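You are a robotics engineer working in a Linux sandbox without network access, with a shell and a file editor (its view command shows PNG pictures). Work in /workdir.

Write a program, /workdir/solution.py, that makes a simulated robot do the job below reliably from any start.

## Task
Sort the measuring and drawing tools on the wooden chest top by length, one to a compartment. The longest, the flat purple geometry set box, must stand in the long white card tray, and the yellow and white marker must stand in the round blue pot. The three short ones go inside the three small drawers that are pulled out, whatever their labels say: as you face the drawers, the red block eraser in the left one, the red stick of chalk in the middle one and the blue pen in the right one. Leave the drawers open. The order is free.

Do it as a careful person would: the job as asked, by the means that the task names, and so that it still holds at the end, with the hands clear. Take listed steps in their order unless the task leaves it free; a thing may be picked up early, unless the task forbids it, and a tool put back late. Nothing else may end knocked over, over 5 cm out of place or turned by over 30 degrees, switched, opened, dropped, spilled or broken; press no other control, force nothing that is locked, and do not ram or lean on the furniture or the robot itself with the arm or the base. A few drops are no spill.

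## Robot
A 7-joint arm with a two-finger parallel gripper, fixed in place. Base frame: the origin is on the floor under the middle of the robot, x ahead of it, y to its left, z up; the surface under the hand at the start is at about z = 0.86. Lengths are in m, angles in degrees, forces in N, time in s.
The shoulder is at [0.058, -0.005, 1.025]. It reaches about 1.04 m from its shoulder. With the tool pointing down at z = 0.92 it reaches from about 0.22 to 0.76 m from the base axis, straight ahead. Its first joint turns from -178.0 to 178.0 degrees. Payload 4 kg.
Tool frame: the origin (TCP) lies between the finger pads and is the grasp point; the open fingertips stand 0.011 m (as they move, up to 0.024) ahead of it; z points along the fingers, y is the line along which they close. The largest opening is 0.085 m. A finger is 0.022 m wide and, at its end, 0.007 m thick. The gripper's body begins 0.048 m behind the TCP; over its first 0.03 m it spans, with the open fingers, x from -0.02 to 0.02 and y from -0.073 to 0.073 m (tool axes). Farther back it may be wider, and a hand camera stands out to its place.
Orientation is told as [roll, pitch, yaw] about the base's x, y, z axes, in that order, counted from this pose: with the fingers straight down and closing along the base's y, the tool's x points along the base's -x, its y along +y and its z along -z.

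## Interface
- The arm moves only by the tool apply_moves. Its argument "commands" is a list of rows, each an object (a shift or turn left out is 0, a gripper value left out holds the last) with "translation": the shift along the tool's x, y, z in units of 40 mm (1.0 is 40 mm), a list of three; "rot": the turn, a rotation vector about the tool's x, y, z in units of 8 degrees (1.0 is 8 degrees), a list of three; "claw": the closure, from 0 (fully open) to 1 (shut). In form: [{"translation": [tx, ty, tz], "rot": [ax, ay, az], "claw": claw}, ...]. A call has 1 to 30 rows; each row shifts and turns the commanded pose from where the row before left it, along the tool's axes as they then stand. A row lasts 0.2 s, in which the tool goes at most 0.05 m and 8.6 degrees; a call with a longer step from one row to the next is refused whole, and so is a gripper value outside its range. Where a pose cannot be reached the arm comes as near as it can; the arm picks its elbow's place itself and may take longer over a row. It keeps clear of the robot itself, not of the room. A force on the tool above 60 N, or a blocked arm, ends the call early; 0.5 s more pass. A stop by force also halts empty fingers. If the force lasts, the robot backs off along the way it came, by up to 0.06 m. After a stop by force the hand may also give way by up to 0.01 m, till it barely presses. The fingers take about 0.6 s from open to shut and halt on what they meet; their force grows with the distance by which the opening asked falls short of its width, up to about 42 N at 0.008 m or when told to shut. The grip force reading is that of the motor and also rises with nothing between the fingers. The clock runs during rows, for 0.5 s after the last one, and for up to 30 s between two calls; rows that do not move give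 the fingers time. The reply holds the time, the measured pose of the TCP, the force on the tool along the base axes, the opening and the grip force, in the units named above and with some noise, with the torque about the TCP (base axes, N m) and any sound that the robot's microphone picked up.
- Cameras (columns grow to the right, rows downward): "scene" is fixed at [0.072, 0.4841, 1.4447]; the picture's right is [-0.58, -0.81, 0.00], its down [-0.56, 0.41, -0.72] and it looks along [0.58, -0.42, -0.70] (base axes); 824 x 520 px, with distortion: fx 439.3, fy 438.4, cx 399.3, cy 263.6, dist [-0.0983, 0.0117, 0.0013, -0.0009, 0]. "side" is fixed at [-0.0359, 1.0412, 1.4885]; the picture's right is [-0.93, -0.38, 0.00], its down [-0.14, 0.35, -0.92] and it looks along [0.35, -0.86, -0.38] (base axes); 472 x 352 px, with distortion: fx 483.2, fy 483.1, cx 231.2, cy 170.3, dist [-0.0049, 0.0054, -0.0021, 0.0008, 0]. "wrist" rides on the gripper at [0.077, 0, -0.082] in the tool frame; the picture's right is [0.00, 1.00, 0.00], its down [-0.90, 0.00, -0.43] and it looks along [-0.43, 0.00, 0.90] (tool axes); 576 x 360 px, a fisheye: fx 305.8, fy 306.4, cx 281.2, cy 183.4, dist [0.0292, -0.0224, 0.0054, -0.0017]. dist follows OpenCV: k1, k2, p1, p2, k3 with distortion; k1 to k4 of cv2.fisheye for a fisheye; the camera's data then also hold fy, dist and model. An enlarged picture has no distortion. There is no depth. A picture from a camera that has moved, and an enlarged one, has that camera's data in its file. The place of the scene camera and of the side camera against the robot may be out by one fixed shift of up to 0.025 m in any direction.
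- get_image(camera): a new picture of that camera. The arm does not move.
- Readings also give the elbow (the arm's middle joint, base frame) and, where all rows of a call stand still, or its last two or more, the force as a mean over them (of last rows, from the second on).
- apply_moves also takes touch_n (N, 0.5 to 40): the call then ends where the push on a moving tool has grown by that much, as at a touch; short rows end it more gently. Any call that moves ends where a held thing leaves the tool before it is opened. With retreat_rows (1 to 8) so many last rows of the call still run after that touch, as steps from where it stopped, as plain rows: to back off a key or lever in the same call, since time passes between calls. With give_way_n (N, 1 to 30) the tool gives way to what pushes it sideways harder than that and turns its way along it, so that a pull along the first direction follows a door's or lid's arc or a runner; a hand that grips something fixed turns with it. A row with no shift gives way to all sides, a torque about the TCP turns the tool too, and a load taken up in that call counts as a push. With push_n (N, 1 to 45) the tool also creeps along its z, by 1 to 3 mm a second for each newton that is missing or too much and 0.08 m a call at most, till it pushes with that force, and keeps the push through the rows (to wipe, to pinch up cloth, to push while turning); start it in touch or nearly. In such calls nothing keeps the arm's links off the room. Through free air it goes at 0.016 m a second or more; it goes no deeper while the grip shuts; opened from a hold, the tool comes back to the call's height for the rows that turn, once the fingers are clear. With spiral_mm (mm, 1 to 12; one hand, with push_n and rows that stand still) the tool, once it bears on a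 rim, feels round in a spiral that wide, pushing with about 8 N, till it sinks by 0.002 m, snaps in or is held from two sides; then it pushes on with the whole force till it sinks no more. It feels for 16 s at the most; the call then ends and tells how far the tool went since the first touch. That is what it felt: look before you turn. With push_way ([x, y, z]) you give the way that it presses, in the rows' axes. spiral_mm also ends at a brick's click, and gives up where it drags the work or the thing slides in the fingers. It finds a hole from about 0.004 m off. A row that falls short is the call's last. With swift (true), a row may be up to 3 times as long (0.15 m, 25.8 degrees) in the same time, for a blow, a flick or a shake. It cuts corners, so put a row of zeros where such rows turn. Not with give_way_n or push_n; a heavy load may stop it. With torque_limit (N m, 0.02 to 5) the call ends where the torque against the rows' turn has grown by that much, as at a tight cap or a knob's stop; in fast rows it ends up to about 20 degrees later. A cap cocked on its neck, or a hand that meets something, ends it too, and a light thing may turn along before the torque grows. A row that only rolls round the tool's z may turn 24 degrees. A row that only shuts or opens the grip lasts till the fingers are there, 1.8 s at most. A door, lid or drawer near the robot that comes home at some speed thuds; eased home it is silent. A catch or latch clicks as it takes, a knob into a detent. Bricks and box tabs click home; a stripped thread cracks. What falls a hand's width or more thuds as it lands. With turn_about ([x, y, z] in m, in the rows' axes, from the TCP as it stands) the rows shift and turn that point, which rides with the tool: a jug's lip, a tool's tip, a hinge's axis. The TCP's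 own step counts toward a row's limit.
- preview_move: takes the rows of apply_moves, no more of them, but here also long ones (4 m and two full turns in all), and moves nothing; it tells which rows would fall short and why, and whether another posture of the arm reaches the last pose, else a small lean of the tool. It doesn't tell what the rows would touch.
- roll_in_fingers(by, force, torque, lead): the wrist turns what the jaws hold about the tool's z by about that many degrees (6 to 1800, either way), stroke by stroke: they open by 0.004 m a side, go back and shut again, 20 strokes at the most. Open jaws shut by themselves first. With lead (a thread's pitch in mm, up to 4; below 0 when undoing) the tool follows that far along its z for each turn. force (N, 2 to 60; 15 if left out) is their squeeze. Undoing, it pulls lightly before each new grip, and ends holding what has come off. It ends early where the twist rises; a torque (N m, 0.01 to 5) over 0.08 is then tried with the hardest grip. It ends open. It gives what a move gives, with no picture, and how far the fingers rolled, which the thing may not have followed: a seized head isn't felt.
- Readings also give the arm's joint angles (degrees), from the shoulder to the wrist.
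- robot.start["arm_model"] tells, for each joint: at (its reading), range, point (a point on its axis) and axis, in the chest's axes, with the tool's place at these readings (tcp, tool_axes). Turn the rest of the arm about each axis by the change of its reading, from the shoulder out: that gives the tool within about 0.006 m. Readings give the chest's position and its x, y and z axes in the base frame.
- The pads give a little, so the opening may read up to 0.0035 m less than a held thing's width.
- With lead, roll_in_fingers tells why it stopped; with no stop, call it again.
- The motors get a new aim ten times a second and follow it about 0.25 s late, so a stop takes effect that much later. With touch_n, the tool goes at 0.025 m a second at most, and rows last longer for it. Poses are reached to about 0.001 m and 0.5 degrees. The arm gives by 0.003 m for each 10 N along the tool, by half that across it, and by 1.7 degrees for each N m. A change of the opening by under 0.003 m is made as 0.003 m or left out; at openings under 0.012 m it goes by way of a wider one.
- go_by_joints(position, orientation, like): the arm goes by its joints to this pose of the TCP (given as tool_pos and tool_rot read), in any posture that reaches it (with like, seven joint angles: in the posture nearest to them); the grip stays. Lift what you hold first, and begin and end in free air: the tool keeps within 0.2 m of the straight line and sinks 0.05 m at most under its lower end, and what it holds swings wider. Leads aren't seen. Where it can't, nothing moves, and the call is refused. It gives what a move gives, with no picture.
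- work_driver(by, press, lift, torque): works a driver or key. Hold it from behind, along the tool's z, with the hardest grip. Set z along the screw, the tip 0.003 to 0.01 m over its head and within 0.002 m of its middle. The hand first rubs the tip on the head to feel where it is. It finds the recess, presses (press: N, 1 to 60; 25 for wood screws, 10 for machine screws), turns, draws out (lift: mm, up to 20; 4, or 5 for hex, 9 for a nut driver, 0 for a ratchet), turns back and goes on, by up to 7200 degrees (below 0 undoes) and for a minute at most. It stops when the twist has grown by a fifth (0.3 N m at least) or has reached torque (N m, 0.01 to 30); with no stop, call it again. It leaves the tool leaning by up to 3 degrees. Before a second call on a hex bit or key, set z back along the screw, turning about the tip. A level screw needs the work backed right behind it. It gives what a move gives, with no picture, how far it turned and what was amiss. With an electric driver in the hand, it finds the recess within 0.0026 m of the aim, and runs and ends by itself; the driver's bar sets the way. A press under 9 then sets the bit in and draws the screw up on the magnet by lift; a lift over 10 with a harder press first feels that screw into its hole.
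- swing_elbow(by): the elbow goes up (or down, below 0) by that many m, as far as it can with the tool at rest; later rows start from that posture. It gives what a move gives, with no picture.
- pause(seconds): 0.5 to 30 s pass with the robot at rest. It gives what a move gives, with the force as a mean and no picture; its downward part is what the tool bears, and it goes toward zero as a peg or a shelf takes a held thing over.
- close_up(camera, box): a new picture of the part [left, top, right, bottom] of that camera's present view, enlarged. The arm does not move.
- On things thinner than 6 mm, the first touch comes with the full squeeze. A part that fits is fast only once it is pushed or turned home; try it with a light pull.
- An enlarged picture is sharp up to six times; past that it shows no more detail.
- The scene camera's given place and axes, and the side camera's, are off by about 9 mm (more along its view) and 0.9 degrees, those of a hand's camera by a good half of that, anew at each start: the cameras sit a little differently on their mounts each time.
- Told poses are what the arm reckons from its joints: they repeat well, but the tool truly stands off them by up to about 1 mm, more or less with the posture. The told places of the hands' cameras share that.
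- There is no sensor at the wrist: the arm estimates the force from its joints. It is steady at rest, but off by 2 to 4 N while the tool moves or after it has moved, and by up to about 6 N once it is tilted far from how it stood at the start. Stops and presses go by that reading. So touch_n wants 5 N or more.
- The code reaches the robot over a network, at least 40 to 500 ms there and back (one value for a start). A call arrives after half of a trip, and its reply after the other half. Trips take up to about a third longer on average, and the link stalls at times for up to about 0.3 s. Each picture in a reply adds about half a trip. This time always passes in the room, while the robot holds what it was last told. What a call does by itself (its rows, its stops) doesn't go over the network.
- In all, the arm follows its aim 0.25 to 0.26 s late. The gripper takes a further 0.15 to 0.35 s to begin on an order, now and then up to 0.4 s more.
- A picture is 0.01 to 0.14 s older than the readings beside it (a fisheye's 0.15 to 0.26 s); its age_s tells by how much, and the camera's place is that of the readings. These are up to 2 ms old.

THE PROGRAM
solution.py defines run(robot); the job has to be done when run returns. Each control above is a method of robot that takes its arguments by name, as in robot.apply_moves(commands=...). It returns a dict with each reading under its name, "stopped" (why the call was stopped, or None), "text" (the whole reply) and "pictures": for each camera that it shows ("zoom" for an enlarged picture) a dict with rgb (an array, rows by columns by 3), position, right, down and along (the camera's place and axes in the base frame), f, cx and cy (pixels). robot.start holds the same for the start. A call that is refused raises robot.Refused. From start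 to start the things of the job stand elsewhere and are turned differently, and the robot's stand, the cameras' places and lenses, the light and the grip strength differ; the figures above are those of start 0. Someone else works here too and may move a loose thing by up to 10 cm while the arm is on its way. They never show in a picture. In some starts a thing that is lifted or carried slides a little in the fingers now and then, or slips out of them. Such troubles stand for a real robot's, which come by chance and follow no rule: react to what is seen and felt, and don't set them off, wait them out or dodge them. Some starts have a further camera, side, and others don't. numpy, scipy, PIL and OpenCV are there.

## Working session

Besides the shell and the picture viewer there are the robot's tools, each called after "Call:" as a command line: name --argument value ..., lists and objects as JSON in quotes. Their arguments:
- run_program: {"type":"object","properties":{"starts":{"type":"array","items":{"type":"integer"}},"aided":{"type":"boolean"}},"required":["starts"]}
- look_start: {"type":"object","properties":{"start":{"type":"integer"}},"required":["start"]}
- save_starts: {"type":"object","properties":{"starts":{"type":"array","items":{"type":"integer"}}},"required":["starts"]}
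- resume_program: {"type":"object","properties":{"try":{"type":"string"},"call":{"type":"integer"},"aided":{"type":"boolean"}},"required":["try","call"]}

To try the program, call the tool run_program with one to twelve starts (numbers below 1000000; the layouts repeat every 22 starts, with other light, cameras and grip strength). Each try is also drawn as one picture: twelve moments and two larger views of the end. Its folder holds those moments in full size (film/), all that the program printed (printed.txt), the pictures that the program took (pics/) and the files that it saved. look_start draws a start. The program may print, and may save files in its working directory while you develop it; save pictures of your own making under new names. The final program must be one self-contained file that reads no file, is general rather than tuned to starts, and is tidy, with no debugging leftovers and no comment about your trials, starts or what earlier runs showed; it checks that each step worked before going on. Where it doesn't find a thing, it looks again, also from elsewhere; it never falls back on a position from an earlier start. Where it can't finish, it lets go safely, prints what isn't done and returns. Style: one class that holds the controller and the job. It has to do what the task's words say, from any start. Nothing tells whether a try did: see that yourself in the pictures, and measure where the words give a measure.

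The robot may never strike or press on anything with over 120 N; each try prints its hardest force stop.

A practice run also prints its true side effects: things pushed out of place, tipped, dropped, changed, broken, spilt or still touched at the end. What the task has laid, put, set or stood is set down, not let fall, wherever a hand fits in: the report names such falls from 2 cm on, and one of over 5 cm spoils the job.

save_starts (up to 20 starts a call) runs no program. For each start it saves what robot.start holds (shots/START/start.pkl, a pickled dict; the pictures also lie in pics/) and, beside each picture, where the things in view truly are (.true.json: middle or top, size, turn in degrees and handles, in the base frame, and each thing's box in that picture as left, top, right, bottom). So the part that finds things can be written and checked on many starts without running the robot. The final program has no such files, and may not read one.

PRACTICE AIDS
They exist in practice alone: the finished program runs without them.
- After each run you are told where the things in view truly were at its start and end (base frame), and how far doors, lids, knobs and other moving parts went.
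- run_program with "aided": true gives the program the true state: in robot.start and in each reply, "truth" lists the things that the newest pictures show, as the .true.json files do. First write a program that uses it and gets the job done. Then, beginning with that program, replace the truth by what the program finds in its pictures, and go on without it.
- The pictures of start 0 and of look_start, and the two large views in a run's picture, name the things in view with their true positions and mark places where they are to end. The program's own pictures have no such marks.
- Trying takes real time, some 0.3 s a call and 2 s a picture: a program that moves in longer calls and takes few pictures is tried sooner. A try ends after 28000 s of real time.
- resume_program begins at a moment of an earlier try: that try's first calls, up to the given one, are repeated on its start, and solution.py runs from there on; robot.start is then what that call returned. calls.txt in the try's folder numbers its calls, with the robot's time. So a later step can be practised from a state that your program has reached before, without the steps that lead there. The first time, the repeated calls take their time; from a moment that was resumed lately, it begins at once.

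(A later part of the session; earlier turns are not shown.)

```bash
cd /workdir; python3 dev/events.py runs/013_* | cut -c1-170; grep -B1 -E 'cpu' runs/013_start5/log.txt | grep -oE 'cpu[0-9]+|travel [a-z]+ the [a-z]+' | tr '\n' ' '; grep -B2 ABSENT runs/013_start5/log.txt | grep get_image; grep -B7 'no surface' runs/013_start5/log.txt | cut -c1-150; ls -l --time-style=+%T runs/013_start5/state_0[0-2]*  runs/013_start5/log.txt runs/013_start5/film.png runs/013_start0/film.png | cut -d' ' -f6-
```

```text
013_start0
013_start5
   #82 t169.8 (held 6.4) go_by_joints the held thing left the tool; the commanded pose is now the  thud [-0.219 -0.08   0.114]
   #82 t169.8 go red chalk  [-0.229 -0.109  0.095] -> [-0.246 -0.101  0.005] -127.0 120 inhand [-2.  1. 23.] [ 12. -32. 108.]
   #137 t290.4 (held 3.1) apply_moves stopped in row 6: the held thing left the tool; the commande  [-0.284  0.018  0.086]
   #137 t290.4 ap blue pen  [-0.278  0.035  0.004] -> [-0.275  0.029  0.004] 27.0 60 inhand [-3. -1. 29.] [32. -6. 77.]
   #217 t488.9 ap blue pen HELD25.1 [-0.047 -0.118  0.033] -> [-0.046 -0.118  0.016] -20.0 60 inhand [-3. -1. 30.] [-5. -1. 26.]
   #297 t652.8 (held 114.5) go_by_joints the held thing left the tool; the commanded pose is now the  thud [-0.213  0.251  0.189]
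   #297 t652.8 go marker  [-0.138  0.233  0.208] -> [-0.121  0.316  0.006] 165.0 60 inhand [-34.   0.  43.] [ -6. -29. 213.]
   #319 t716.7 go marker HELD15.4 [-0.202  0.288  0.186] -> [-0.166  0.366  0.212] 90.0 50 inhand [-43.   0.  49.] [-41.   1.  52.]
   #327 t730.9 ap marker  [-0.152  0.378  0.079] -> [-0.148  0.38   0.079] 65.0 83 inhand [-42.   1.  51.] [-38.   5.  55.]
   #344 t767.1 ap geometry set  [-0.291 -0.368  0.012] -> [-0.333 -0.38   0.012] 45.0 90 inhand [29.  2. 31.] [ 30. -11.  30.]
travel take the eraser cpu7 travel take the chalk cpu3 travel take the pen cpu2 travel take the pen cpu2 travel take the pen cpu2 travel put the marker cpu2 travel put the marker cpu2 cpu3 travel put the marker cpu3 travel take the geometry cpu2 travel put the geometry cpu3 # 258 get_image
# 288 get_image
      T blue pen [0.536, 0.255, 0.981] -52.0 62 z [0.95, 1.012] inhand [-4.7 -0.9 28.6]
# 164 ap t367  [ -59.8 -120.5   91.8] w10.1 22.8 F [-2 -2  2]   
      T blue pen [0.581, 0.299, 0.925] -47.0 61 z [0.899, 0.951] inhand [-4.2 -1.1 29. ]
# 165 ap t369  [ -56.6 -122.2   60.8] w10.1 23.1 F [ 0 -1  4]   
      T blue pen [0.586, 0.303, 0.896] -36.0 60 z [0.878, 0.914] inhand [-4.3 -1.5 28.7]
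# 166 ap t374  [ -56.2 -121.8   38.1] w10.1 22.6 F [-2 -1  8]   
      T blue pen [0.586, 0.304, 0.876] -21.0 60 z [0.869, 0.882] inhand [-5.7 -1.3 26.4]
PRINT Trying again: no surface was felt.
00:00:00 runs/013_start0/film.png
00:00:00 runs/013_start5/film.png
 35129 05:43:37 runs/013_start5/log.txtls: cannot access 'runs/013_start5/state_0[0-2]*': No such file or directory
```

```bash
cd /workdir; wc -l src/*.py; cat mk.sh; cat src/a_head.py
```

```text
  227 src/a_head.py
  316 src/b_vision.py
  310 src/c_arm.py
  233 src/d_look.py
   56 src/devtail.py
  278 src/e_job.py
   55 src/t1.py
   48 src/t2.py
    9 src/t3.py
   10 src/t4.py
   11 src/t5.py
 1553 total
cd /workdir/src; cat ?_*.py devtail.py $1 > ../solution.py; python3 -m py_compile ../solution.py
"""Sorts five measuring and drawing tools into a tray, a pot and three open drawers.

Poses are 4 x 4 matrices in the base frame; lengths are in m and angles in degrees.
A thing's frame lies at its middle, with x along its length and z up as it rests.
The chest's frame lies on its top, at the foot of the drawer wall and in the middle
of the three open drawers: x points into the wall, y to the left and z up.
"""
import itertools
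from types import SimpleNamespace

import cv2
import numpy as np
from scipy import ndimage
from scipy.optimize import least_squares, minimize
from scipy.spatial.transform import Rotation

BOX, MARKER, PEN, CHALK, ERASER = "geometry set", "marker", "pen", "chalk", "eraser"
TRAY, POT, REEL = "tray", "pot", "thread reel"
SIZE = {BOX: np.array([0.2, 0.11, 0.025]), TRAY: np.array([0.2, 0.11, 0.07]),
        POT: np.array([0.08, 0.08, 0.1]), REEL: np.array([0.028, 0.028, 0.036]),
        MARKER: np.array([0.15, 0.013, 0.012]), PEN: np.array([0.14, 0.009, 0.009]),
        CHALK: np.array([0.07, 0.01, 0.01]), ERASER: np.array([0.04, 0.022, 0.011])}
COLOUR = {BOX: "purple", MARKER: "yellow", PEN: "blue", CHALK: "red", ERASER: "red",
          TRAY: "grey", POT: "blue", REEL: "green"}
THIN = (ERASER, CHALK, PEN, MARKER)
TOOLS = (*THIN, BOX)
DRAWER_OF = {ERASER: 1, CHALK: 0, PEN: -1}  # columns to the left of the middle drawer
HOLDER_OF = {BOX: TRAY, MARKER: POT}
HOLDER_FLOOR, HOLDER_WALL = 0.004, 0.005
GRIP_OPENING = {BOX: 0.021, MARKER: 0.005, PEN: 0.002, CHALK: 0.005, ERASER: 0.005}  # firm, but not crushing
MARKER_BARREL = 0.098  # the length of the marker's yellow part
OVERHANG = 0.038  # how far the box must stand out over the edge for a finger to get under it
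PULL_OPENING = 0.06  # the spread of the fingertips that slide it there
ATTEMPTS, ROUNDS = 7, 3

# The furniture, in the chest's frame.
TOP_HEIGHT, FRONT_EDGE, TOP_HALF_LENGTH = 0.86, -0.352, 0.75
COLUMN, ROW, FIRST_SHELF = 0.125, 0.075, 0.0025
DRAWER_FRONT, DRAWER_BACK, DRAWER_WIDTH = -0.12, 0.043, 0.1
DRAWER_FLOOR, DRAWER_RIM, DRAWER_PLATE = 0.01, 0.074, 0.007
HANDLE_REACH = 0.019

# The robot.
MAX_OPENING, PAD_HALF_WIDTH = 0.085, 0.011
ROW_SHIFT, ROW_TURN = 0.04, 8.0
MAST = (-0.055, 0.18)
CAMERA_PLACE, CAMERA_PITCH = (0.077, 0.0, -0.082), -25.5
DOWN = np.diag([-1.0, 1.0, -1.0, 1.0])

CORNERS = np.array(list(itertools.product((-0.5, 0.5), repeat=3)))
inverse = np.linalg.inv
norm = np.linalg.norm


# ---------------------------------------------------------------- geometry

def shift(x=0.0, y=0.0, z=0.0):
    pose = np.eye(4)
    pose[:3, 3] = x, y, z
    return pose


def turn(axes, angles):
    pose = np.eye(4)
    pose[:3, :3] = Rotation.from_euler(axes, angles, degrees=True).as_matrix()
    return pose


def transform(pose, points):
    return np.asarray(points, float) @ pose[:3, :3].T + pose[:3, 3]


def heading(vector):
    return np.degrees(np.arctan2(vector[1], vector[0]))


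def roll_pitch_yaw(pose):
    yaw = heading(pose[:3, 0])
    rest = turn("z", -yaw) @ pose
    return [float(angle) for angle in (heading((rest[1, 1], -rest[1, 2])), heading((rest[0, 0], -rest[2, 0])), yaw)]


def difference(a, b):
    """The shift and the rotation vector from pose a to pose b, along a's axes."""
    step = inverse(a) @ b
    return step[:3, 3], Rotation.from_matrix(step[:3, :3]).as_rotvec(degrees=True)


def subdivide(poses, length, angle):
    """The path through the poses, in steps of at most that length and angle."""
    path = [poses[0]]
    for a, b in zip(poses, poses[1:]):
        offset, rotation = difference(a, b)
        count = int(np.ceil(max(norm(offset) / length, norm(rotation) / angle, 1e-6)))
        for part in np.arange(1, count + 1) / count:
            step = shift(*(offset * part))
            step[:3, :3] = Rotation.from_rotvec(rotation * part, degrees=True).as_matrix()
            path.append(a @ step)
    return path


def lowest(name, pose):
    return transform(pose, CORNERS * SIZE[name])[:, 2].min()


def solid(pose, size, radius=0.0, wall=None):
    """A cuboid; radius rounds its upright edges and wall makes a tube of it."""
    return SimpleNamespace(into=inverse(pose), half=np.asarray(size) / 2, radius=radius, wall=wall)


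def slab(frame, xs, ys, zs, wall=None):
    spans = np.array([xs, ys, zs])
    return solid(frame @ shift(*spans.mean(1)), spans[:, 1] - spans[:, 0], wall=wall)


def outside(a, b):
    """The signed distance from the overlap of two shapes that cross at right angles."""
    return np.hypot(np.maximum(a, 0), np.maximum(b, 0)) + np.minimum(np.maximum(a, b), 0)


def clearance(centres, radii, solids):
    """The least gap between each set of balls and the solids."""
    least = np.full(centres.shape[:-2], np.inf)
    for body in solids:
        gap = np.abs(transform(body.into, centres)) - body.half
        flat = outside(gap[..., 0] + body.radius, gap[..., 1] + body.radius) - body.radius
        if body.wall:
            flat = np.abs(flat + body.wall / 2) - body.wall / 2
        least = np.minimum(least, (outside(flat, gap[..., 2]) - radii).min(-1))
    return least


def carry_balls(poses, balls):
    poses = np.asarray(poses)
    return balls[:, :3] @ poses[:, :3, :3].transpose(0, 2, 1) + poses[:, None, :3, 3]


def tip_reach(opening):
    """How far the fingertips stand ahead of the TCP."""
    return np.sqrt(0.057 ** 2 - (opening / 2 - 0.0063) ** 2) - 0.033


def hand_balls(opening):
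    """Balls (x, y, z, radius) that fill the hand and its cameras, in the tool frame."""
    pad, tip = opening / 2, tip_reach(opening)
    swing = np.radians(39 - 46 * opening / MAX_OPENING)
    knuckle = (0.031 + 0.03 * np.cos(swing), -0.0855 + 0.03 * np.sin(swing))
    outer, inner = (pad + 0.023, tip - 0.054), (pad + 0.008, tip - 0.045)
    links = [((0.0075, pad + 0.0035, tip - 0.0035, 0.0035), (0.005, pad + 0.007, tip - 0.036, 0.007), 6),
             ((0.006, *inner, 0.008), (0.006, *outer, 0.009), 3),
             ((0.007, *outer, 0.009), (0.007, *knuckle, 0.009), 4),
             ((0.012, *inner, 0.008), (0.012, 0.013, -0.075, 0.008), 5),
             ((0.0, 0.008, -0.068, 0.02), (0.0, 0.024, -0.068, 0.02), 2),
             ((0.012, 0.018, -0.09, 0.022), (0.012, 0.018, -0.09, 0.022), 1)]
    quarter = np.vstack([np.linspace(*link) for link in links])
    body = [(0, 0, z, 0.041) for z in (-0.115, -0.145, -0.18, -0.215, -0.25)]
    plug = [(-0.049, y, z, 0.013) for y in (-0.01, 0.01) for z in (-0.099, -0.113, -0.127)]
    camera = [(0.083, y, -0.1, 0.021) for y in (-0.012, 0.012)] + [(0.055, 0, -0.12, 0.018)]
    module = [(0.06, y, -0.152, 0.021) for y in (-0.033, 0, 0.033)]
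    mirrored = [quarter * (x, y, 1, 1) for x in (-1, 1) for y in (-1, 1)]
    return np.unique(np.vstack(mirrored + [body, plug, camera, module]), axis=0)


def thing_balls(name, pose):
    size = SIZE[name]
    radius = size[2] / 2
    grids = [np.linspace(radius - side / 2, side / 2 - radius, round(side / size[2])) for side in size]
    balls = [(*point, radius) for point in transform(pose, list(itertools.product(*grids)))]
    if name in (BOX, ERASER):
        balls += [(*point, 0.0) for point in transform(pose, CORNERS * size)]
    return np.array(balls)



def along(point, direction):
    """The pose at the point whose x points that way and whose y is level."""
    rise = heading((norm(direction[:2]), direction[2]))
    return shift(*point) @ turn("ZY", (heading(direction), -rise))


def poised(name, frame, yaw, pitch):
    """The thing's pose, so turned, with its lowest point at the frame's height; the box is on edge."""
    stance = turn("ZYX", (yaw, pitch, 90 if name == BOX else 0))
    return frame @ shift(z=-lowest(name, stance)) @ stance


def tightness(room):
    """The cost of passing with so little room."""
    return 3 * max(0.0, 1 - room / 0.015) ** 2


def grip_width(name):
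    return SIZE[name][2 if name == BOX else 1]


def pinch(name, offset, tilt):
    """The tool's pose in a thin thing's frame, with the fingertips just over its underside."""
    angle = np.radians(tilt)
    depth = (SIZE[name][2] / 2 - 0.001 - PAD_HALF_WIDTH * abs(np.sin(angle))) / np.cos(angle)
    return shift(offset) @ turn("y", -tilt) @ DOWN @ shift(z=depth - tip_reach(grip_width(name)))


def edge_grip(x, y, angle):
    """The tool's pose in the box's frame, with the pads on its two faces at (x, y)."""
    return shift(x, y) @ turn("ZX", (-angle, 90)) @ shift(z=-0.01)


def good_grips(name):
    """Grips with which the thing can go straight into its compartment, and their costs."""
    if name == BOX:
        return [(edge_grip(0.04, 0.037, angle), angle / 20) for angle in (0, 12, 25)]
    offsets, tilts = {ERASER: ((0,), (12, 4, 20, 30)),
                      CHALK: ((0, -0.012), (12, 4, 20, 30)),
                      PEN: ((-0.01, -0.02, -0.03, 0), (32, 26, 20, 15)),
                      MARKER: ((-0.04, -0.05), (30, 40, 20, 10, 0))}[name]
    return [(pinch(name, offset, tilt), 20 * abs(offset - offsets[0]) + abs(tilt - tilts[0]) / 15)
            for offset in offsets for tilt in tilts]


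def any_grips(name):
    """Grips for a thing that is hard to get at, and their costs."""
    if name == BOX:
        sides = [(x, 0.037, angle) for x in (0.02, 0.05, 0.08) for angle in (-20, 0, 20, 40)]
        ends = [(0.082, y, angle) for y in (0, 0.035) for angle in (60, 90, 120)]
        return [(edge_grip(*spot), 10 * spot[0]) for spot in sides + ends]
    return [(pinch(name, part * SIZE[name][0], tilt), 3 * abs(part) + abs(tilt - 15) / 30)
            for part in np.linspace(-0.39, 0.39, 7) for tilt in (-30, -15, 0, 15, 30, 45, 60)]
```

```bash
cd /workdir; cat src/b_vision.py
```

```text
# ---------------------------------------------------------------- pictures

def hue_saturation_value(rgb):
    smooth = cv2.GaussianBlur(rgb.astype(np.float32) / 255, (0, 0), 0.8)
    return cv2.split(cv2.cvtColor(smooth, cv2.COLOR_RGB2HSV))


def white_balance(rgb):
    """The gains that give the wood in the picture its usual colour."""
    hue, saturation, value = hue_saturation_value(rgb)
    wood = (np.abs(hue - 32) < 10) & (np.abs(saturation - 0.5) < 0.16) & (value > 0.15)
    if wood.sum() < 2000:
        return np.ones(3)
    return np.array([105, 80, 52]) / np.median(rgb[wood], axis=0)


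def colour_masks(rgb):
    hue, saturation, value = hue_saturation_value(rgb)
    bands = {"red": (338, 374, 0.52), "wood": (17, 42, 0.3), "yellow": (40, 66, 0.62),
             "green": (80, 165, 0.38), "blue": (195, 238, 0.25), "navy": (195, 228, 0.25),
             "purple": (248, 325, 0.11)}
    masks = {colour: ((hue - low) % 360 < high - low) & (saturation > least) & (saturation * value > 0.03)
             for colour, (low, high, least) in bands.items()}
    masks["wood"] &= ~masks["yellow"]
    masks["grey"] = (saturation <= 0.3) & (value > 0.05) & ~masks["purple"]
    return masks


def make_view(picture, gains):
    """The picture without distortion, as colour masks, with its camera's pose and lens."""
    height, width = picture["rgb"].shape[:2]
    focal, distortion = picture["f"], np.array(picture.get("dist", np.zeros(5)), float)
    lens = np.array([[focal, 0, picture["cx"]], [0, picture.get("fy", focal), picture["cy"]], [0, 0, 1]])
    fisheye = picture.get("model") == "fisheye"
    size = (int(width * 1.5), int(height * 1.55)) if fisheye else (width, height)
    ideal = np.array([[focal, 0, size[0] / 2], [0, focal, size[1] / 2], [0, 0, 1]])
    maps = (cv2.fisheye if fisheye else cv2).initUndistortRectifyMap(
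        lens, distortion, np.eye(3), ideal, size, cv2.CV_32FC1)
    rgb = cv2.remap(picture["rgb"], *maps, cv2.INTER_LINEAR, borderMode=cv2.BORDER_REPLICATE) * gains
    valid = (maps[0] > 0) & (maps[0] < width - 1) & (maps[1] > 0) & (maps[1] < height - 1)
    told = shift(*picture["position"])
    told[:3, :3] = np.column_stack([picture["right"], picture["down"], picture["along"]])
    masks = {colour: mask & valid for colour, mask in colour_masks(rgb).items()}
    return SimpleNamespace(told=told, pose=told, focal=focal, centre=ideal[:2, 2], rgb=rgb,
                           masks=masks, valid=valid, sums={})


def project(view, points):
    local = (points - view.pose[:3, 3]) @ view.pose[:3, :3]
    return view.centre + view.focal * local[..., :2] / np.maximum(local[..., 2:], 0.005)


def sample(view, image, points):
    """The image's values where the points appear; 0 outside it."""
    pixels = project(view, points)
    return ndimage.map_coordinates(image, [pixels[..., 1], pixels[..., 0]], order=0)


def on_plane(view, pixels, frame, axis, level):
    """Where the pixels' rays meet the plane at that level of the frame's axis, in that frame."""
    camera = inverse(frame) @ view.pose
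    rays = ((pixels - view.centre) / view.focal) @ camera[:3, :2].T + camera[:3, 2]
    reach = (level - camera[axis, 3]) / (rays[..., axis] + 1e-9)
    return camera[:3, 3] + rays * np.where(reach > 0, reach, 1e3)[..., None]


def pixels_of(mask, most=None):
    pixels = np.argwhere(mask)[:, ::-1].astype(float)
    return pixels[::len(pixels) // most + 1] if most else pixels


def nudged(pose, change):
    """The pose after a shift and a turn (a rotation vector) along its own axes."""
    step = shift(*change[:3])
    step[:3, :3] = Rotation.from_rotvec(change[3:], degrees=True).as_matrix()
    return pose @ step


def share(mask, size):
    """The mask's share of the square round each pixel."""
    return cv2.blur(mask.astype(np.float32), (size, size))


def frame_pixels(view, most):
    """Pixels of the thin blue lines between the grey fronts of the small drawers."""
    masks = view.masks
    return pixels_of(masks["navy"] & (share(masks["grey"], 21) > 0.4) & (share(masks["wood"], 21) < 0.03), most)


def rough_wall(views):
    """A frame at the foot of the wall on which the blue lines form the drawers' grid."""
    yaws, distances = np.arange(-100, 101, 1.0), np.arange(0.42, 0.95, 0.006)
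    scores = np.zeros((len(yaws), len(distances)))
    for view in views:
        pixels = frame_pixels(view, 500)
        for row, yaw in enumerate(yaws):
            points = on_plane(view, pixels, shift(z=TOP_HEIGHT) @ turn("z", yaw), 0, distances[:, None])
            y, z = points[..., 1].astype(np.float32), points[..., 2].astype(np.float32)
            on_wall = (np.abs(y) < 1) & (z > 0) & (z < 0.7)
            for phase in (y / COLUMN, z / ROW):
                waves = [np.hypot(*[(wave(2 * np.pi * rate * phase) * on_wall).sum(1) for wave in (np.cos, np.sin)])
                         for rate in (1, 2, 0.5, 1.5)]
                scores[row] += waves[0] + waves[1] - waves[2] - waves[3]
    row, column = np.unravel_index(scores.argmax(), scores.shape)
    return turn("z", yaws[row]) @ shift(distances[column], 0, TOP_HEIGHT)


def outline(view, points):
    """The corners of the points' convex outline in the view."""
    pixels = np.clip(project(view, points), -1e4, 1e4)
    return cv2.convexHull(pixels.astype(np.float32))[:, 0]


def off_grid(values, pitch):
    return (values + pitch / 2) % pitch - pitch / 2


def fit_wall(views, wall):
    """The wall's frame, at the middle of a column, and the hand camera's mounting error."""
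    pixels = [frame_pixels(view, 2500) for view in views]
    spread = np.array([0.03, 0.1, 3, 0.004, 0.004, 0.004, 0.5, 0.5, 0.5])

    def unpack(values):
        values = values * spread
        return wall @ shift(*values[:2]) @ turn("z", values[2]), nudged(np.eye(4), values[3:])

    def misses(values):
        frame, mounting = unpack(values)
        result = []
        for view, found in zip(views, pixels):
            view.pose = view.told @ mounting
            _, y, z = on_plane(view, found, frame, 0, DRAWER_PLATE / 2).T
            across, up = off_grid(y - COLUMN / 2, COLUMN), off_grid(z - FIRST_SHELF, ROW)
            result.append(np.where(np.abs(across) < np.abs(up), across, up))
        return np.concatenate(result)

    for index, view in enumerate(views):
        points = transform(wall, on_plane(view, pixels[index], wall, 0, 0))
        pixels[index] = pixels[index][norm(points - view.pose[:3, 3], axis=1) < 0.55]
    guesses = [np.r_[x, y, yaw, np.zeros(6)] / spread for x in np.arange(-0.015, 0.016, 0.005)
               for y in np.arange(-COLUMN / 2, COLUMN / 2, 0.005) for yaw in (-1.5, 0, 1.5)]
    values = min(guesses, key=lambda guess: np.minimum(np.abs(misses(guess)), 0.015).mean())
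    for scale in (0.012, 0.008):
        values = least_squares(lambda v: np.r_[misses(v), np.tile(v, 100) * 0.002], values,
                               loss="arctan", f_scale=scale).x
    fits = np.mean(np.abs(misses(values)) < 0.005) > 0.75
    return unpack(values) if fits else None


def open_drawers(views, wall):
    """The chest's frame, from the three neighbouring fronts that stand out over the wood."""
    columns = np.arange(-5, 6) * COLUMN

    def wood_share(xs, ys, z):
        points = np.array([[(x, column + y, z) for x in xs for y in ys] for column in columns])
        points = transform(wall, points)
        wood = sum(sample(view, view.masks["wood"] & view.valid, points).sum(1) for view in views)
        seen = sum(sample(view, view.valid, points).sum(1) for view in views)
        return (wood + 1) / (seen + 2)

    beside_handle = (-0.045, -0.03, 0.03, 0.045)
    fronts = (wood_share((DRAWER_FRONT - 0.012, DRAWER_FRONT - 0.02), beside_handle, 0.005)
              - wood_share((DRAWER_FRONT + 0.006, DRAWER_FRONT + 0.012), beside_handle, 0.005))
    bodies = 1 - wood_share((-0.09, -0.06, -0.03), (-0.04, 0, 0.04), DRAWER_FLOOR)
    scores = np.convolve(fronts + bodies / 2, np.ones(3) / 3, "same")
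    return wall @ shift(y=columns[scores.argmax()]) if scores.max() > 0.9 else None


def hull_points(name, length=None):
    """Points whose convex hull is the thing's shape, in its own frame."""
    size = SIZE[name] if length is None else np.r_[length, SIZE[name][1:]]
    if name in (BOX, TRAY, ERASER):
        return CORNERS * size
    angles = np.linspace(0, 2 * np.pi, 16, endpoint=False)
    drum = np.array([(np.cos(angle), np.sin(angle), end) for angle in angles for end in (-1, 1)]) / 2
    return (drum if name in (POT, REEL) else drum[:, ::-1]) * size


def own_mask(name, view):
    """The pixels that could belong to the thing."""
    masks = view.masks
    if name not in masks:
        own = masks[COLOUR[name]]
        if name in (PEN, MARKER):
            broad = cv2.morphologyEx((~masks["wood"]).astype(np.uint8), cv2.MORPH_OPEN, np.ones((33, 33)))
            own = ndimage.binary_propagation(own, mask=own | (~masks["wood"] & ~masks["red"] & (broad == 0)))
        elif name in (BOX, POT):
            own = ndimage.binary_fill_holes(ndimage.binary_opening(own, iterations=2))
        masks[name] = own
    return masks[name]


def running_sum(image):
    """Sums along the rows, from which sum_inside reads."""
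    return np.pad(cv2.GaussianBlur(image.astype(np.float32), (0, 0), 1.0), 1).cumsum(1)


def sum_inside(polygon, sums):
    """The sum of an image over a convex polygon, given its running sum."""
    top, bottom = np.clip([polygon[:, 1].min(), polygon[:, 1].max()], -1, len(sums))
    count = int(bottom - top) + 1
    rows = (top + (np.arange(count) + 0.5) * (bottom - top) / count)[:, None]
    (x0, y0), (x1, y1) = polygon.T, np.roll(polygon, 1, axis=0).T
    crossings = x0 + (rows - y0) * (x1 - x0) / (y1 - y0 + 1e-9)
    crossed = (rows - y0) * (rows - y1) < 0
    left = np.where(crossed, crossings, 1e4).min(1)
    right = np.maximum(left, np.where(crossed, crossings, -1e4).max(1))
    ends = ndimage.map_coordinates(sums, [np.tile(rows[:, 0], 2) + 1, np.r_[left, right] + 0.5],
                                   order=1, mode="nearest")
    return (ends[count:] - ends[:count]).sum() * (bottom - top) / count


def support(name, view, points):
    """How much of the outline is filled by the thing's colour, less what speaks against it."""
    if name not in view.sums:
        against = np.where(view.masks["wood"], 1.0, 0.0 if name == TRAY else 0.4) * view.valid
        view.sums[name] = running_sum(np.where(own_mask(name, view), 1.0, -against))
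    return sum_inside(outline(view, points), view.sums[name])


def stencil(view, points, grow=0):
    """The mask of the points' outline, grown by that many pixels."""
    image = np.zeros(view.valid.shape, np.uint8)
    polygon = outline(view, points).round().astype(np.int32)
    cv2.fillConvexPoly(image, polygon, 1)
    if grow:
        cv2.polylines(image, [polygon], True, int(grow > 0), 2 * abs(grow) - 1)
    return image > 0


def likeness(name, view, points):
    """Near 1 where the thing's colour fills the whole outline and ends with it."""
    inner = stencil(view, points, -1)
    ring = stencil(view, points, 7) & ~stencil(view, points, 3)
    own = own_mask(name, view)
    if inner.sum() < 20:
        return 0.0
    in_view = min(1.0, stencil(view, points).sum() / cv2.contourArea(outline(view, points)))
    return own[inner].mean() * in_view - own[ring].sum() / max(ring.sum(), 1)


def fit_pose(name, views, posed, steps, shape=None, stiffness=0.0):
    """The best-supported pose among posed(values); steps is the scale of the values."""
    shape = hull_points(name) if shape is None else shape
    values = np.zeros(len(steps))

    def cost(values):
        points = transform(posed(values * steps), shape)
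        return stiffness * values @ values - sum(support(name, view, points) for view in views)

    for size in (1.0, -0.5):
        simplex = values + np.vstack([np.zeros(len(steps)), size * np.eye(len(steps))])
        values = minimize(cost, values, method="Nelder-Mead",
                          options={"initial_simplex": simplex, "xatol": 0.02, "fatol": 0.5}).x
    return posed(values * steps)


def fit_level(name, views, pose):
    """Fits a pose by shifting and turning it on the level."""
    def posed(values):
        return shift(*pose[:3, 3]) @ shift(*values[:2]) @ turn("z", values[2]) @ shift(*-pose[:3, 3]) @ pose
    return fit_pose(name, views, posed, np.array([0.006, 0.006, 6]))


def blobs(mask, least):
    """The pixels of the mask's biggest patches."""
    _, labels, stats, _ = cv2.connectedComponentsWithStats(mask.astype(np.uint8))
    order = 1 + np.argsort(-stats[1:, cv2.CC_STAT_AREA])[:8]
    return [pixels_of(labels == index, 1500) for index in order if stats[index, cv2.CC_STAT_AREA] >= least]


def is_absent(name, view, pose):
    """Whether the view shows bare wood where the thing should be."""
    small = name in THIN or name == REEL
    points = transform(pose, hull_points(name) * (1 if small else 1 - 0.012 / SIZE[name]))
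    depths = transform(inverse(view.pose), points)[:, 2]
    if depths.min() < 0.02 or depths.min() > 0.6:
        return False
    inner = stencil(view, points, -2) & view.valid
    return (view.masks["wood"] & inner).sum() > max(80, inner.sum() * (0.7 if small else 0.06))


def sightings(name, view):
    """For each patch of the thing's colour, two planes through it; their normals grow as it narrows."""
    for pixels in blobs(own_mask(name, view), 1500 if name == BOX else 60)[:4]:
        rays = np.column_stack([pixels - view.centre, np.full(len(pixels), view.focal)]) @ view.pose[:3, :3].T
        _, spreads, axes = np.linalg.svd(rays / norm(rays, axis=1, keepdims=True), full_matrices=False)
        normals = axes[1:] * spreads[0] / spreads[1:, None]
        yield np.column_stack([normals, normals @ view.pose[:3, 3]])


def triangulate(name, views):
    """Poses in which a long thing would cover a patch of its colour in each of two views."""
    for first, second in itertools.combinations([list(sightings(name, view)) for view in views], 2):
        for planes in map(np.vstack, itertools.product(first, second)):
            point = np.linalg.lstsq(planes[:, :3], planes[:, 3], rcond=None)[0]
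            if norm(planes[:, :3] @ point - planes[:, 3]) < 0.6:
                yield along(point, np.cross(planes[1, :3], planes[3, :3]))


def fit_freely(name, views, pose):
    """Fits a pose by shifting and turning it in all directions."""
    return fit_pose(name, views, lambda values: nudged(pose, values), np.repeat([0.008, 8], 3))


def barcode_down(views, pose):
    """The box's pose with its x pointing away from the white barcode label, if that shows."""
    label = np.array([(x, y, SIZE[BOX][2] / 2) for x in (0.045, 0.06, 0.075) for y in (-0.025, 0, 0.025)])
    if pose[2, 2] < 0:
        pose = pose @ turn("x", 180)

    def whiteness(pose):
        return sum(sample(view, view.masks["grey"] & view.valid, transform(pose, label)).sum() for view in views)

    return min(pose, pose @ turn("z", 180), key=whiteness)
```

```bash
cd /workdir; cat src/c_arm.py
```

```text
class Sorter:
    """The controller and the job. A step that fails raises RuntimeError and is tried anew."""

    def __init__(self, robot):
        self.robot = robot
        self.random = np.random.default_rng(0)
        model = robot.start["arm_model"]
        mount = shift(*robot.start["chest position"])
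        mount[:3, :3] = np.array(robot.start["chest axes"]).T
        self.model_joints = np.array(model["at"])
        self.limits = np.array(model["range"]).T
        self.pivots = transform(mount, model["point"])
        self.axes = np.array(model["axis"]) @ mount[:3, :3].T
        self.axes /= norm(self.axes, axis=1, keepdims=True)
        self.read(robot.start)
        self.model_tool = self.aim = self.tool
        self.mounting = np.eye(4)  # the hand camera's true pose against its told one
        self.gains = white_balance(robot.start["pictures"]["wrist"]["rgb"])
        self.chest = None  # the chest's frame
        self.things = {}  # the pose in which each thing was last seen
        self.unsure = set()  # the things that may no longer be there
        self.unknown = []  # solids round the space that has not been seen yet
        self.trail = []  # the poses by which the tool came in from free air
        self.held = None  # the name of the thing in the hand,
        self.in_hand = None  # its pose in the tool frame,
        self.as_seen = None  # and the pose that best fits its outline there

    # ------------------------------------------------------------ controls

    def read(self, reply):
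        self.tool = shift(*reply["tool_pos"]) @ turn("xyz", reply["tool_rot"]) @ DOWN
        self.joints = np.array(reply["joint angles"])
        self.opening = min(reply["gripper_width"], MAX_OPENING)
        return reply["stopped"]

    def send(self, rows, **options):
        """Runs the rows and tells why they were stopped, if they were."""
        for first in range(0, len(rows), 30):
            stopped = self.read(self.robot.apply_moves(commands=rows[first:first + 30], **options))
            if stopped:
                self.aim = self.tool
                return stopped
        return None

    def rows_through(self, poses, step):
        path = subdivide([self.aim, *poses], step, min(6.0, 400 * step))
        steps = [difference(a, b) for a, b in zip(path, path[1:])]
        self.aim = poses[-1]
        self.trail += path
        return [{"translation": (offset / ROW_SHIFT).tolist(), "rot": (rotation / ROW_TURN).tolist()}
                for offset, rotation in steps]

    def glide(self, *poses, step=0.02, **options):
        """Goes through the poses in straight lines; it must get to the last one."""
        stopped = self.send(self.rows_through(poses, step), **options)
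        self.check_grip()
        offset, rotation = difference(self.tool, poses[-1])
        if stopped or norm(offset) > 0.008 or norm(rotation) > 4:
            self.aim = self.tool
            raise RuntimeError(f"a move fell short ({stopped or 'out of reach'})")

    def feel(self, pose, force=7.0, step=0.0015):
        """Creeps toward the pose and tells whether it touched something."""
        stopped = self.send(self.rows_through([pose], step), touch_n=force)
        self.check_grip()
        return bool(stopped)

    def set_opening(self, opening):
        self.send([{"claw": float(np.clip(1 - opening / MAX_OPENING, 0, 1))}])

    def leave(self, pose):
        """Glides out into free air."""
        self.glide(pose, step=0.012)
        self.trail = []

    def back_out(self):
        """Returns to free air the way the tool came in."""
        self.aim = self.tool
        if self.trail:
            here = np.argmin([norm(pose[:3, 3] - self.tool[:3, 3]) // 0.004 for pose in self.trail])
            for way in (self.trail[here::-1], self.trail[:1]):
                if not self.send(self.rows_through(way, 0.01)):
                    break
        self.trail = []

    def grips(self, name):
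        return GRIP_OPENING[name] + 0.0015 < self.opening < grip_width(name) + 0.005

    def let_go(self):
        """Notes that the thing is out of the hand, and has to be looked for."""
        self.things[self.held] = self.tool @ self.in_hand
        self.unsure.add(self.held)
        self.held = None

    def check_grip(self):
        name = self.held
        if name and not self.grips(name):
            self.let_go()
            raise RuntimeError(f"the {name} slipped out of the fingers")

    # ------------------------------------------------------------ the arm's model

    def forward(self, joints):
        """The tool's poses, and the joints' pivots and axes, for rows of joint angles."""
        count = len(joints)
        pose = np.tile(np.eye(4), (count, 1, 1))
        pivots, axes = np.empty((2, count, 7, 3))
        for index, (pivot, axis) in enumerate(zip(self.pivots, self.axes)):
            pivots[:, index] = pose[:, :3, :3] @ pivot + pose[:, :3, 3]
            axes[:, index] = pose[:, :3, :3] @ axis
            angle = np.radians(joints[:, index] - self.model_joints[index])[:, None, None]
            cross = np.array([[0, -axis[2], axis[1]], [axis[2], 0, -axis[0]], [-axis[1], axis[0], 0]])
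            step = np.tile(np.eye(4), (count, 1, 1))
            step[:, :3, :3] += np.sin(angle) * cross + (1 - np.cos(angle)) * (cross @ cross)
            step[:, :3, 3] = pivot - step[:, :3, :3] @ pivot
            pose = pose @ step
        return pose @ self.model_tool, pivots, axes

    def solve(self, joints, pose, rounds):
        """Moves each row of joint angles toward the pose and tells which ones got there."""
        for _ in range(rounds):
            tools, pivots, axes = self.forward(joints)
            twist = Rotation.from_matrix(pose[:3, :3] @ tools[:, :3, :3].transpose(0, 2, 1))
            error = np.hstack([pose[:3, 3] - tools[:, :3, 3], 0.3 * twist.as_rotvec()])
            miss = norm(error, axis=1)
            if miss.max() < 0.0005:
                break
            columns = np.concatenate([np.cross(axes, tools[:, None, :3, 3] - pivots), 0.3 * axes], 2)
            normal = columns.transpose(0, 2, 1) @ columns + 0.0004 * np.eye(6)
            step = np.degrees(columns @ np.linalg.solve(normal, error[..., None]))[..., 0]
            step /= np.maximum(1, np.abs(step).max(1, keepdims=True) / 30)
            joints = np.clip(joints + step, self.limits[0] + 3, self.limits[1] - 3)
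        return joints, miss < 0.001

    def strain(self, joints):
        """Grows near the joints' ends, with a stretched or low elbow and with a straight wrist."""
        room = np.minimum(joints - self.limits[0], self.limits[1] - joints)
        room = np.column_stack([room, np.abs(joints[:, 5]), joints[:, 3] - 10])
        low_elbow = np.maximum(0, self.pivots[1, 2] + 0.25 - self.forward(joints)[1][:, 3, 2])
        return 3 * (np.maximum(0, 1 - room / 22) ** 2).sum(1) + 5 * low_elbow

    # ------------------------------------------------------------ what is in the way

    def floors(self):
        """The surfaces on which things rest."""
        return [slab(self.chest, (FRONT_EDGE, 0.3), (-1.0, 1.0), (-0.9, 0)),
                slab(self.chest, (DRAWER_FRONT, DRAWER_BACK), (-1.5 * COLUMN, 1.5 * COLUMN), (0, DRAWER_FLOOR))]

    def walls(self, without=()):
        """All that stands up from the floors."""
        chest, across = self.chest, (-1.0, 1.0)
        walls = [slab(chest, (-HANDLE_REACH, 0.3), across, (ROW + 0.02, 0.75)),
                 slab(chest, (0, 0.3), across, (ROW - 0.002, 0.75)),
                 slab(chest, (-HANDLE_REACH, 0.3), (1.5 * COLUMN, 1.0), (0, 0.75)),
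                 slab(chest, (-HANDLE_REACH, 0.3), (-1.0, -1.5 * COLUMN), (0, 0.75)),
                 slab(chest, (FRONT_EDGE - 0.03, 0.3), across, (-0.9, -0.1)),
                 slab(chest, (-0.62, 0.3), (-1.0, -0.78), (-0.9, 1.5))]
        for column in DRAWER_OF.values():
            drawer, side = chest @ shift(y=column * COLUMN), DRAWER_WIDTH / 2 + 0.005
            walls += [slab(drawer, (DRAWER_FRONT + 0.002, DRAWER_BACK + 0.005), (-side, side),
                           (0, DRAWER_RIM - 0.005), wall=0.005),
                      slab(drawer, (DRAWER_FRONT - HANDLE_REACH, DRAWER_FRONT), (-0.018, 0.018),
                           (0.02, 0.037))]
        walls.append(slab(chest, (DRAWER_FRONT, DRAWER_FRONT + DRAWER_PLATE),
                          (-1.5 * COLUMN, 1.5 * COLUMN), (0, DRAWER_RIM)))
        for name, pose in self.things.items():
            if name != self.held and name not in without:
                walls.append(solid(pose, SIZE[name], SIZE[POT][0] / 2 if name == POT else 0.0,
                                   HOLDER_WALL if name in (POT, TRAY) else None))
        return walls + self.unknown

    def load(self):
        """The balls of the hand as it is now, with what it holds."""
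        balls = hand_balls(self.opening)
        return np.vstack([balls, thing_balls(self.held, self.in_hand)]) if self.held else balls

    def hand_room(self, poses, balls, without=()):
        """The least gap to the walls along the poses; below 0 where a floor is in the way."""
        centres = carry_balls(subdivide(poses, 0.012, 4), balls)
        if clearance(centres, balls[:, 3], self.floors()).min() < -0.002:
            return -1.0
        return clearance(centres, balls[:, 3], self.walls(without)).min()

    def arm_room(self, joints, balls=None):
        """The least gap of the arm (and of these balls in its hand) for rows of joint angles."""
        tools, pivots, _ = self.forward(joints)
        shoulder, elbow, wrist = pivots[:, 1], pivots[:, 3], pivots[:, 5]
        upper = np.linspace(shoulder, elbow, 8, axis=1)
        lower = np.linspace(elbow, wrist, 7, axis=1)[:, 1:]
        solids = self.floors() + self.walls() + [solid(shift(*MAST, 1.2), (0.16, 0.16, 1.6), 0.08)]
        stand = [solid(shift(*self.pivots[0, :2], 0.87), (0.11, 0.11, 0.42), 0.055),
                 solid(shift(0.03, 0.03, 0.375), (0.3, 0.42, 0.75))]
        room = np.minimum(clearance(upper[:, 2:], 0.06, solids), clearance(lower, 0.058, solids + stand))
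        if balls is not None:
            room = np.minimum(room, clearance(carry_balls(tools, balls), balls[:, 3], solids))
        else:
            balls = hand_balls(MAX_OPENING)
        balls = balls[balls[:, 3] > 0.01]
        centres = carry_balls(tools, balls)
        own = norm(centres[:, :, None] - upper[:, None], axis=3).min(2) - balls[:, 3] - 0.07
        return np.minimum.reduce([room, own.min(1), clearance(centres, balls[:, 3] + 0.01, stand)])

    # ------------------------------------------------------------ planning

    def postures_for(self, poses):
        """Tracks of joint angles on which the tool follows the poses, and the cost of each."""
        seeds = self.random.uniform((-100, 0, -110, 30, -170, -100, -170),
                                    (100, 80, 110, 130, 170, 110, 170), (56, 7))
        seeds[:, 0] += heading(transform(poses[0], (0, 0, -0.3)))
        seeds[:12] = self.joints + self.random.normal(0, 20, (12, 7))
        seeds[0] = self.joints
        joints, reached = self.solve(np.clip(seeds, *self.limits), poses[0], 30)
        tracks = joints[reached][:, None]
        for pose in subdivide(poses, 0.04, 12)[1:]:
            if len(tracks):
                joints, reached = self.solve(tracks[:, -1], pose, 6)
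                reached &= np.abs(joints - tracks[:, -1]).max(1) < 30
                tracks = np.concatenate([tracks, joints[:, None]], 1)[reached]
        if not len(tracks):
            return self.joints[None, None], np.array([np.inf])
        rows = tracks.reshape(-1, 7)
        room = self.arm_room(rows).reshape(len(tracks), -1).min(1)
        costs = self.strain(rows).reshape(len(tracks), -1).max(1) + 25 * np.maximum(0, 0.04 - room)
        return tracks, np.where(room < 0.004, np.inf, costs)

    def choose(self, plans, tries=40, onward=None):
        """The cheapest plan whose poses the arm can follow, with the joint angles to start in, or None.

        onward holds postures for the step that comes next, and their costs.
        """
        weights = np.array([1, 1, 1, 1, 0.8, 0.8, 0.4]) / 120
        best, least = None, np.inf
        for count, plan in enumerate(sorted(plans, key=lambda plan: plan.cost)):
            if plan.cost >= least or count >= (tries if best else 5 * tries):
                break
            tracks, costs = self.postures_for(plan.poses)
            costs += plan.cost + norm((tracks[:, 0] - self.joints) * weights, axis=1) * (1 if self.held else 0.4)
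            if onward:
                costs += (norm((tracks[:, -1:] - onward[0]) * weights, axis=2) + onward[1]).min(1)
            if costs.min() < least:
                best, least, plan.joints = plan, costs.min(), tracks[costs.argmin(), 0]
        return best

    def route_costs(self, routes, balls):
        """Routes should be short and clear, and keep what is held low over the chest's top."""
        joints = np.linspace(routes[:, :-1], routes[:, 1:], 7, endpoint=False, axis=2).reshape(-1, 7)
        room = self.arm_room(joints, balls).reshape(len(routes), -1)
        tools = self.forward(np.vstack([joints, routes[0, -1:]]))[0]
        places = transform(inverse(self.chest), (tools @ self.in_hand if self.held else tools)[:, :3, 3])
        places, goal = places[:-1].reshape(len(routes), -1, 3), places[-1]
        costs = norm(np.diff(places, axis=1), axis=2).sum(1) + norm(places[:, -1] - goal, axis=1)
        costs += norm(np.abs(np.diff(routes, axis=1)).max(2), axis=1) / 150
        costs += 8 * np.maximum(0, 0.035 - room).sum(1)
        if self.held:
            costs += 20 * np.maximum(0, FRONT_EDGE + 0.08 - places[..., 0]).mean(1)
            costs += 8 * np.maximum(0, places[..., 2] - 0.12).mean(1)
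        return costs

    def route_to(self, goal):
        """A list of postures that leads clear of everything to the goal."""
        balls = self.load()
        margin = min(0.018, self.arm_room(np.array([self.joints, goal]), balls).min() - 0.004)

        def is_clear(route):
            legs = [np.linspace(a, b, int(np.abs(b - a).max() / 1.5) + 2) for a, b in zip(route, route[1:])]
            return self.arm_room(np.vstack(legs), balls).min() > margin

        straight = np.linspace(self.joints, goal, 5)
        if self.held not in HOLDER_OF and is_clear(straight):
            return straight[[0, -1]]
        coarse = balls[(balls[:, 3] > 0.012) | (np.arange(len(balls)) % 3 == 0)]
        blend = np.array([[0, 0, 0], [1, 0.5, 0.2], [0.5, 1, 0.5], [0.2, 0.5, 1], [0, 0, 0]])
        for widest in (15, 30, 50):
            routes = straight[None]
            for spread in np.geomspace(widest, 2, 14):
                noise = self.random.normal(0, spread, (40, 3, 7)) * (self.random.random((40, 1, 7)) < 0.5)
                varied = routes[self.random.integers(len(routes), size=40)] + blend @ noise
                varied[:, 1:-1] = np.clip(varied[:, 1:-1], self.limits[0] + 6, self.limits[1] - 6)
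                routes = np.concatenate([routes, varied])
                routes = routes[np.argsort(self.route_costs(routes, coarse))[:4]]
            for route in routes:
                if is_clear(route):
                    return route
        raise RuntimeError("there is no clear route for the arm")

    def swing(self, goal, pose=None):
        """Goes straight to the joint angles; a leg that is refused is taken in two halves."""
        self.aim = self.forward(goal[None])[0][0] if pose is None else pose
        try:
            stopped = self.read(self.robot.go_by_joints(
                position=self.aim[:3, 3].tolist(), orientation=roll_pitch_yaw(self.aim @ DOWN), like=goal.tolist()))
        except self.robot.Refused as refusal:
            stopped = str(refusal)
            if np.abs(goal - self.joints).max() > 20:
                self.swing((self.joints + goal) / 2)
                self.swing(goal, pose)
                return
        self.check_grip()
        if stopped:
            raise RuntimeError(f"the arm was stopped ({stopped})")

    def travel(self, plan, purpose):
        """Brings the tool to the first pose of the plan."""
        if plan is None:
            raise RuntimeError(f"there is no clear way to {purpose}")
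        self.trail = []
        for via in self.route_to(plan.joints)[1:-1]:
            self.swing(via)
        self.swing(plan.joints, plan.poses[0])
```

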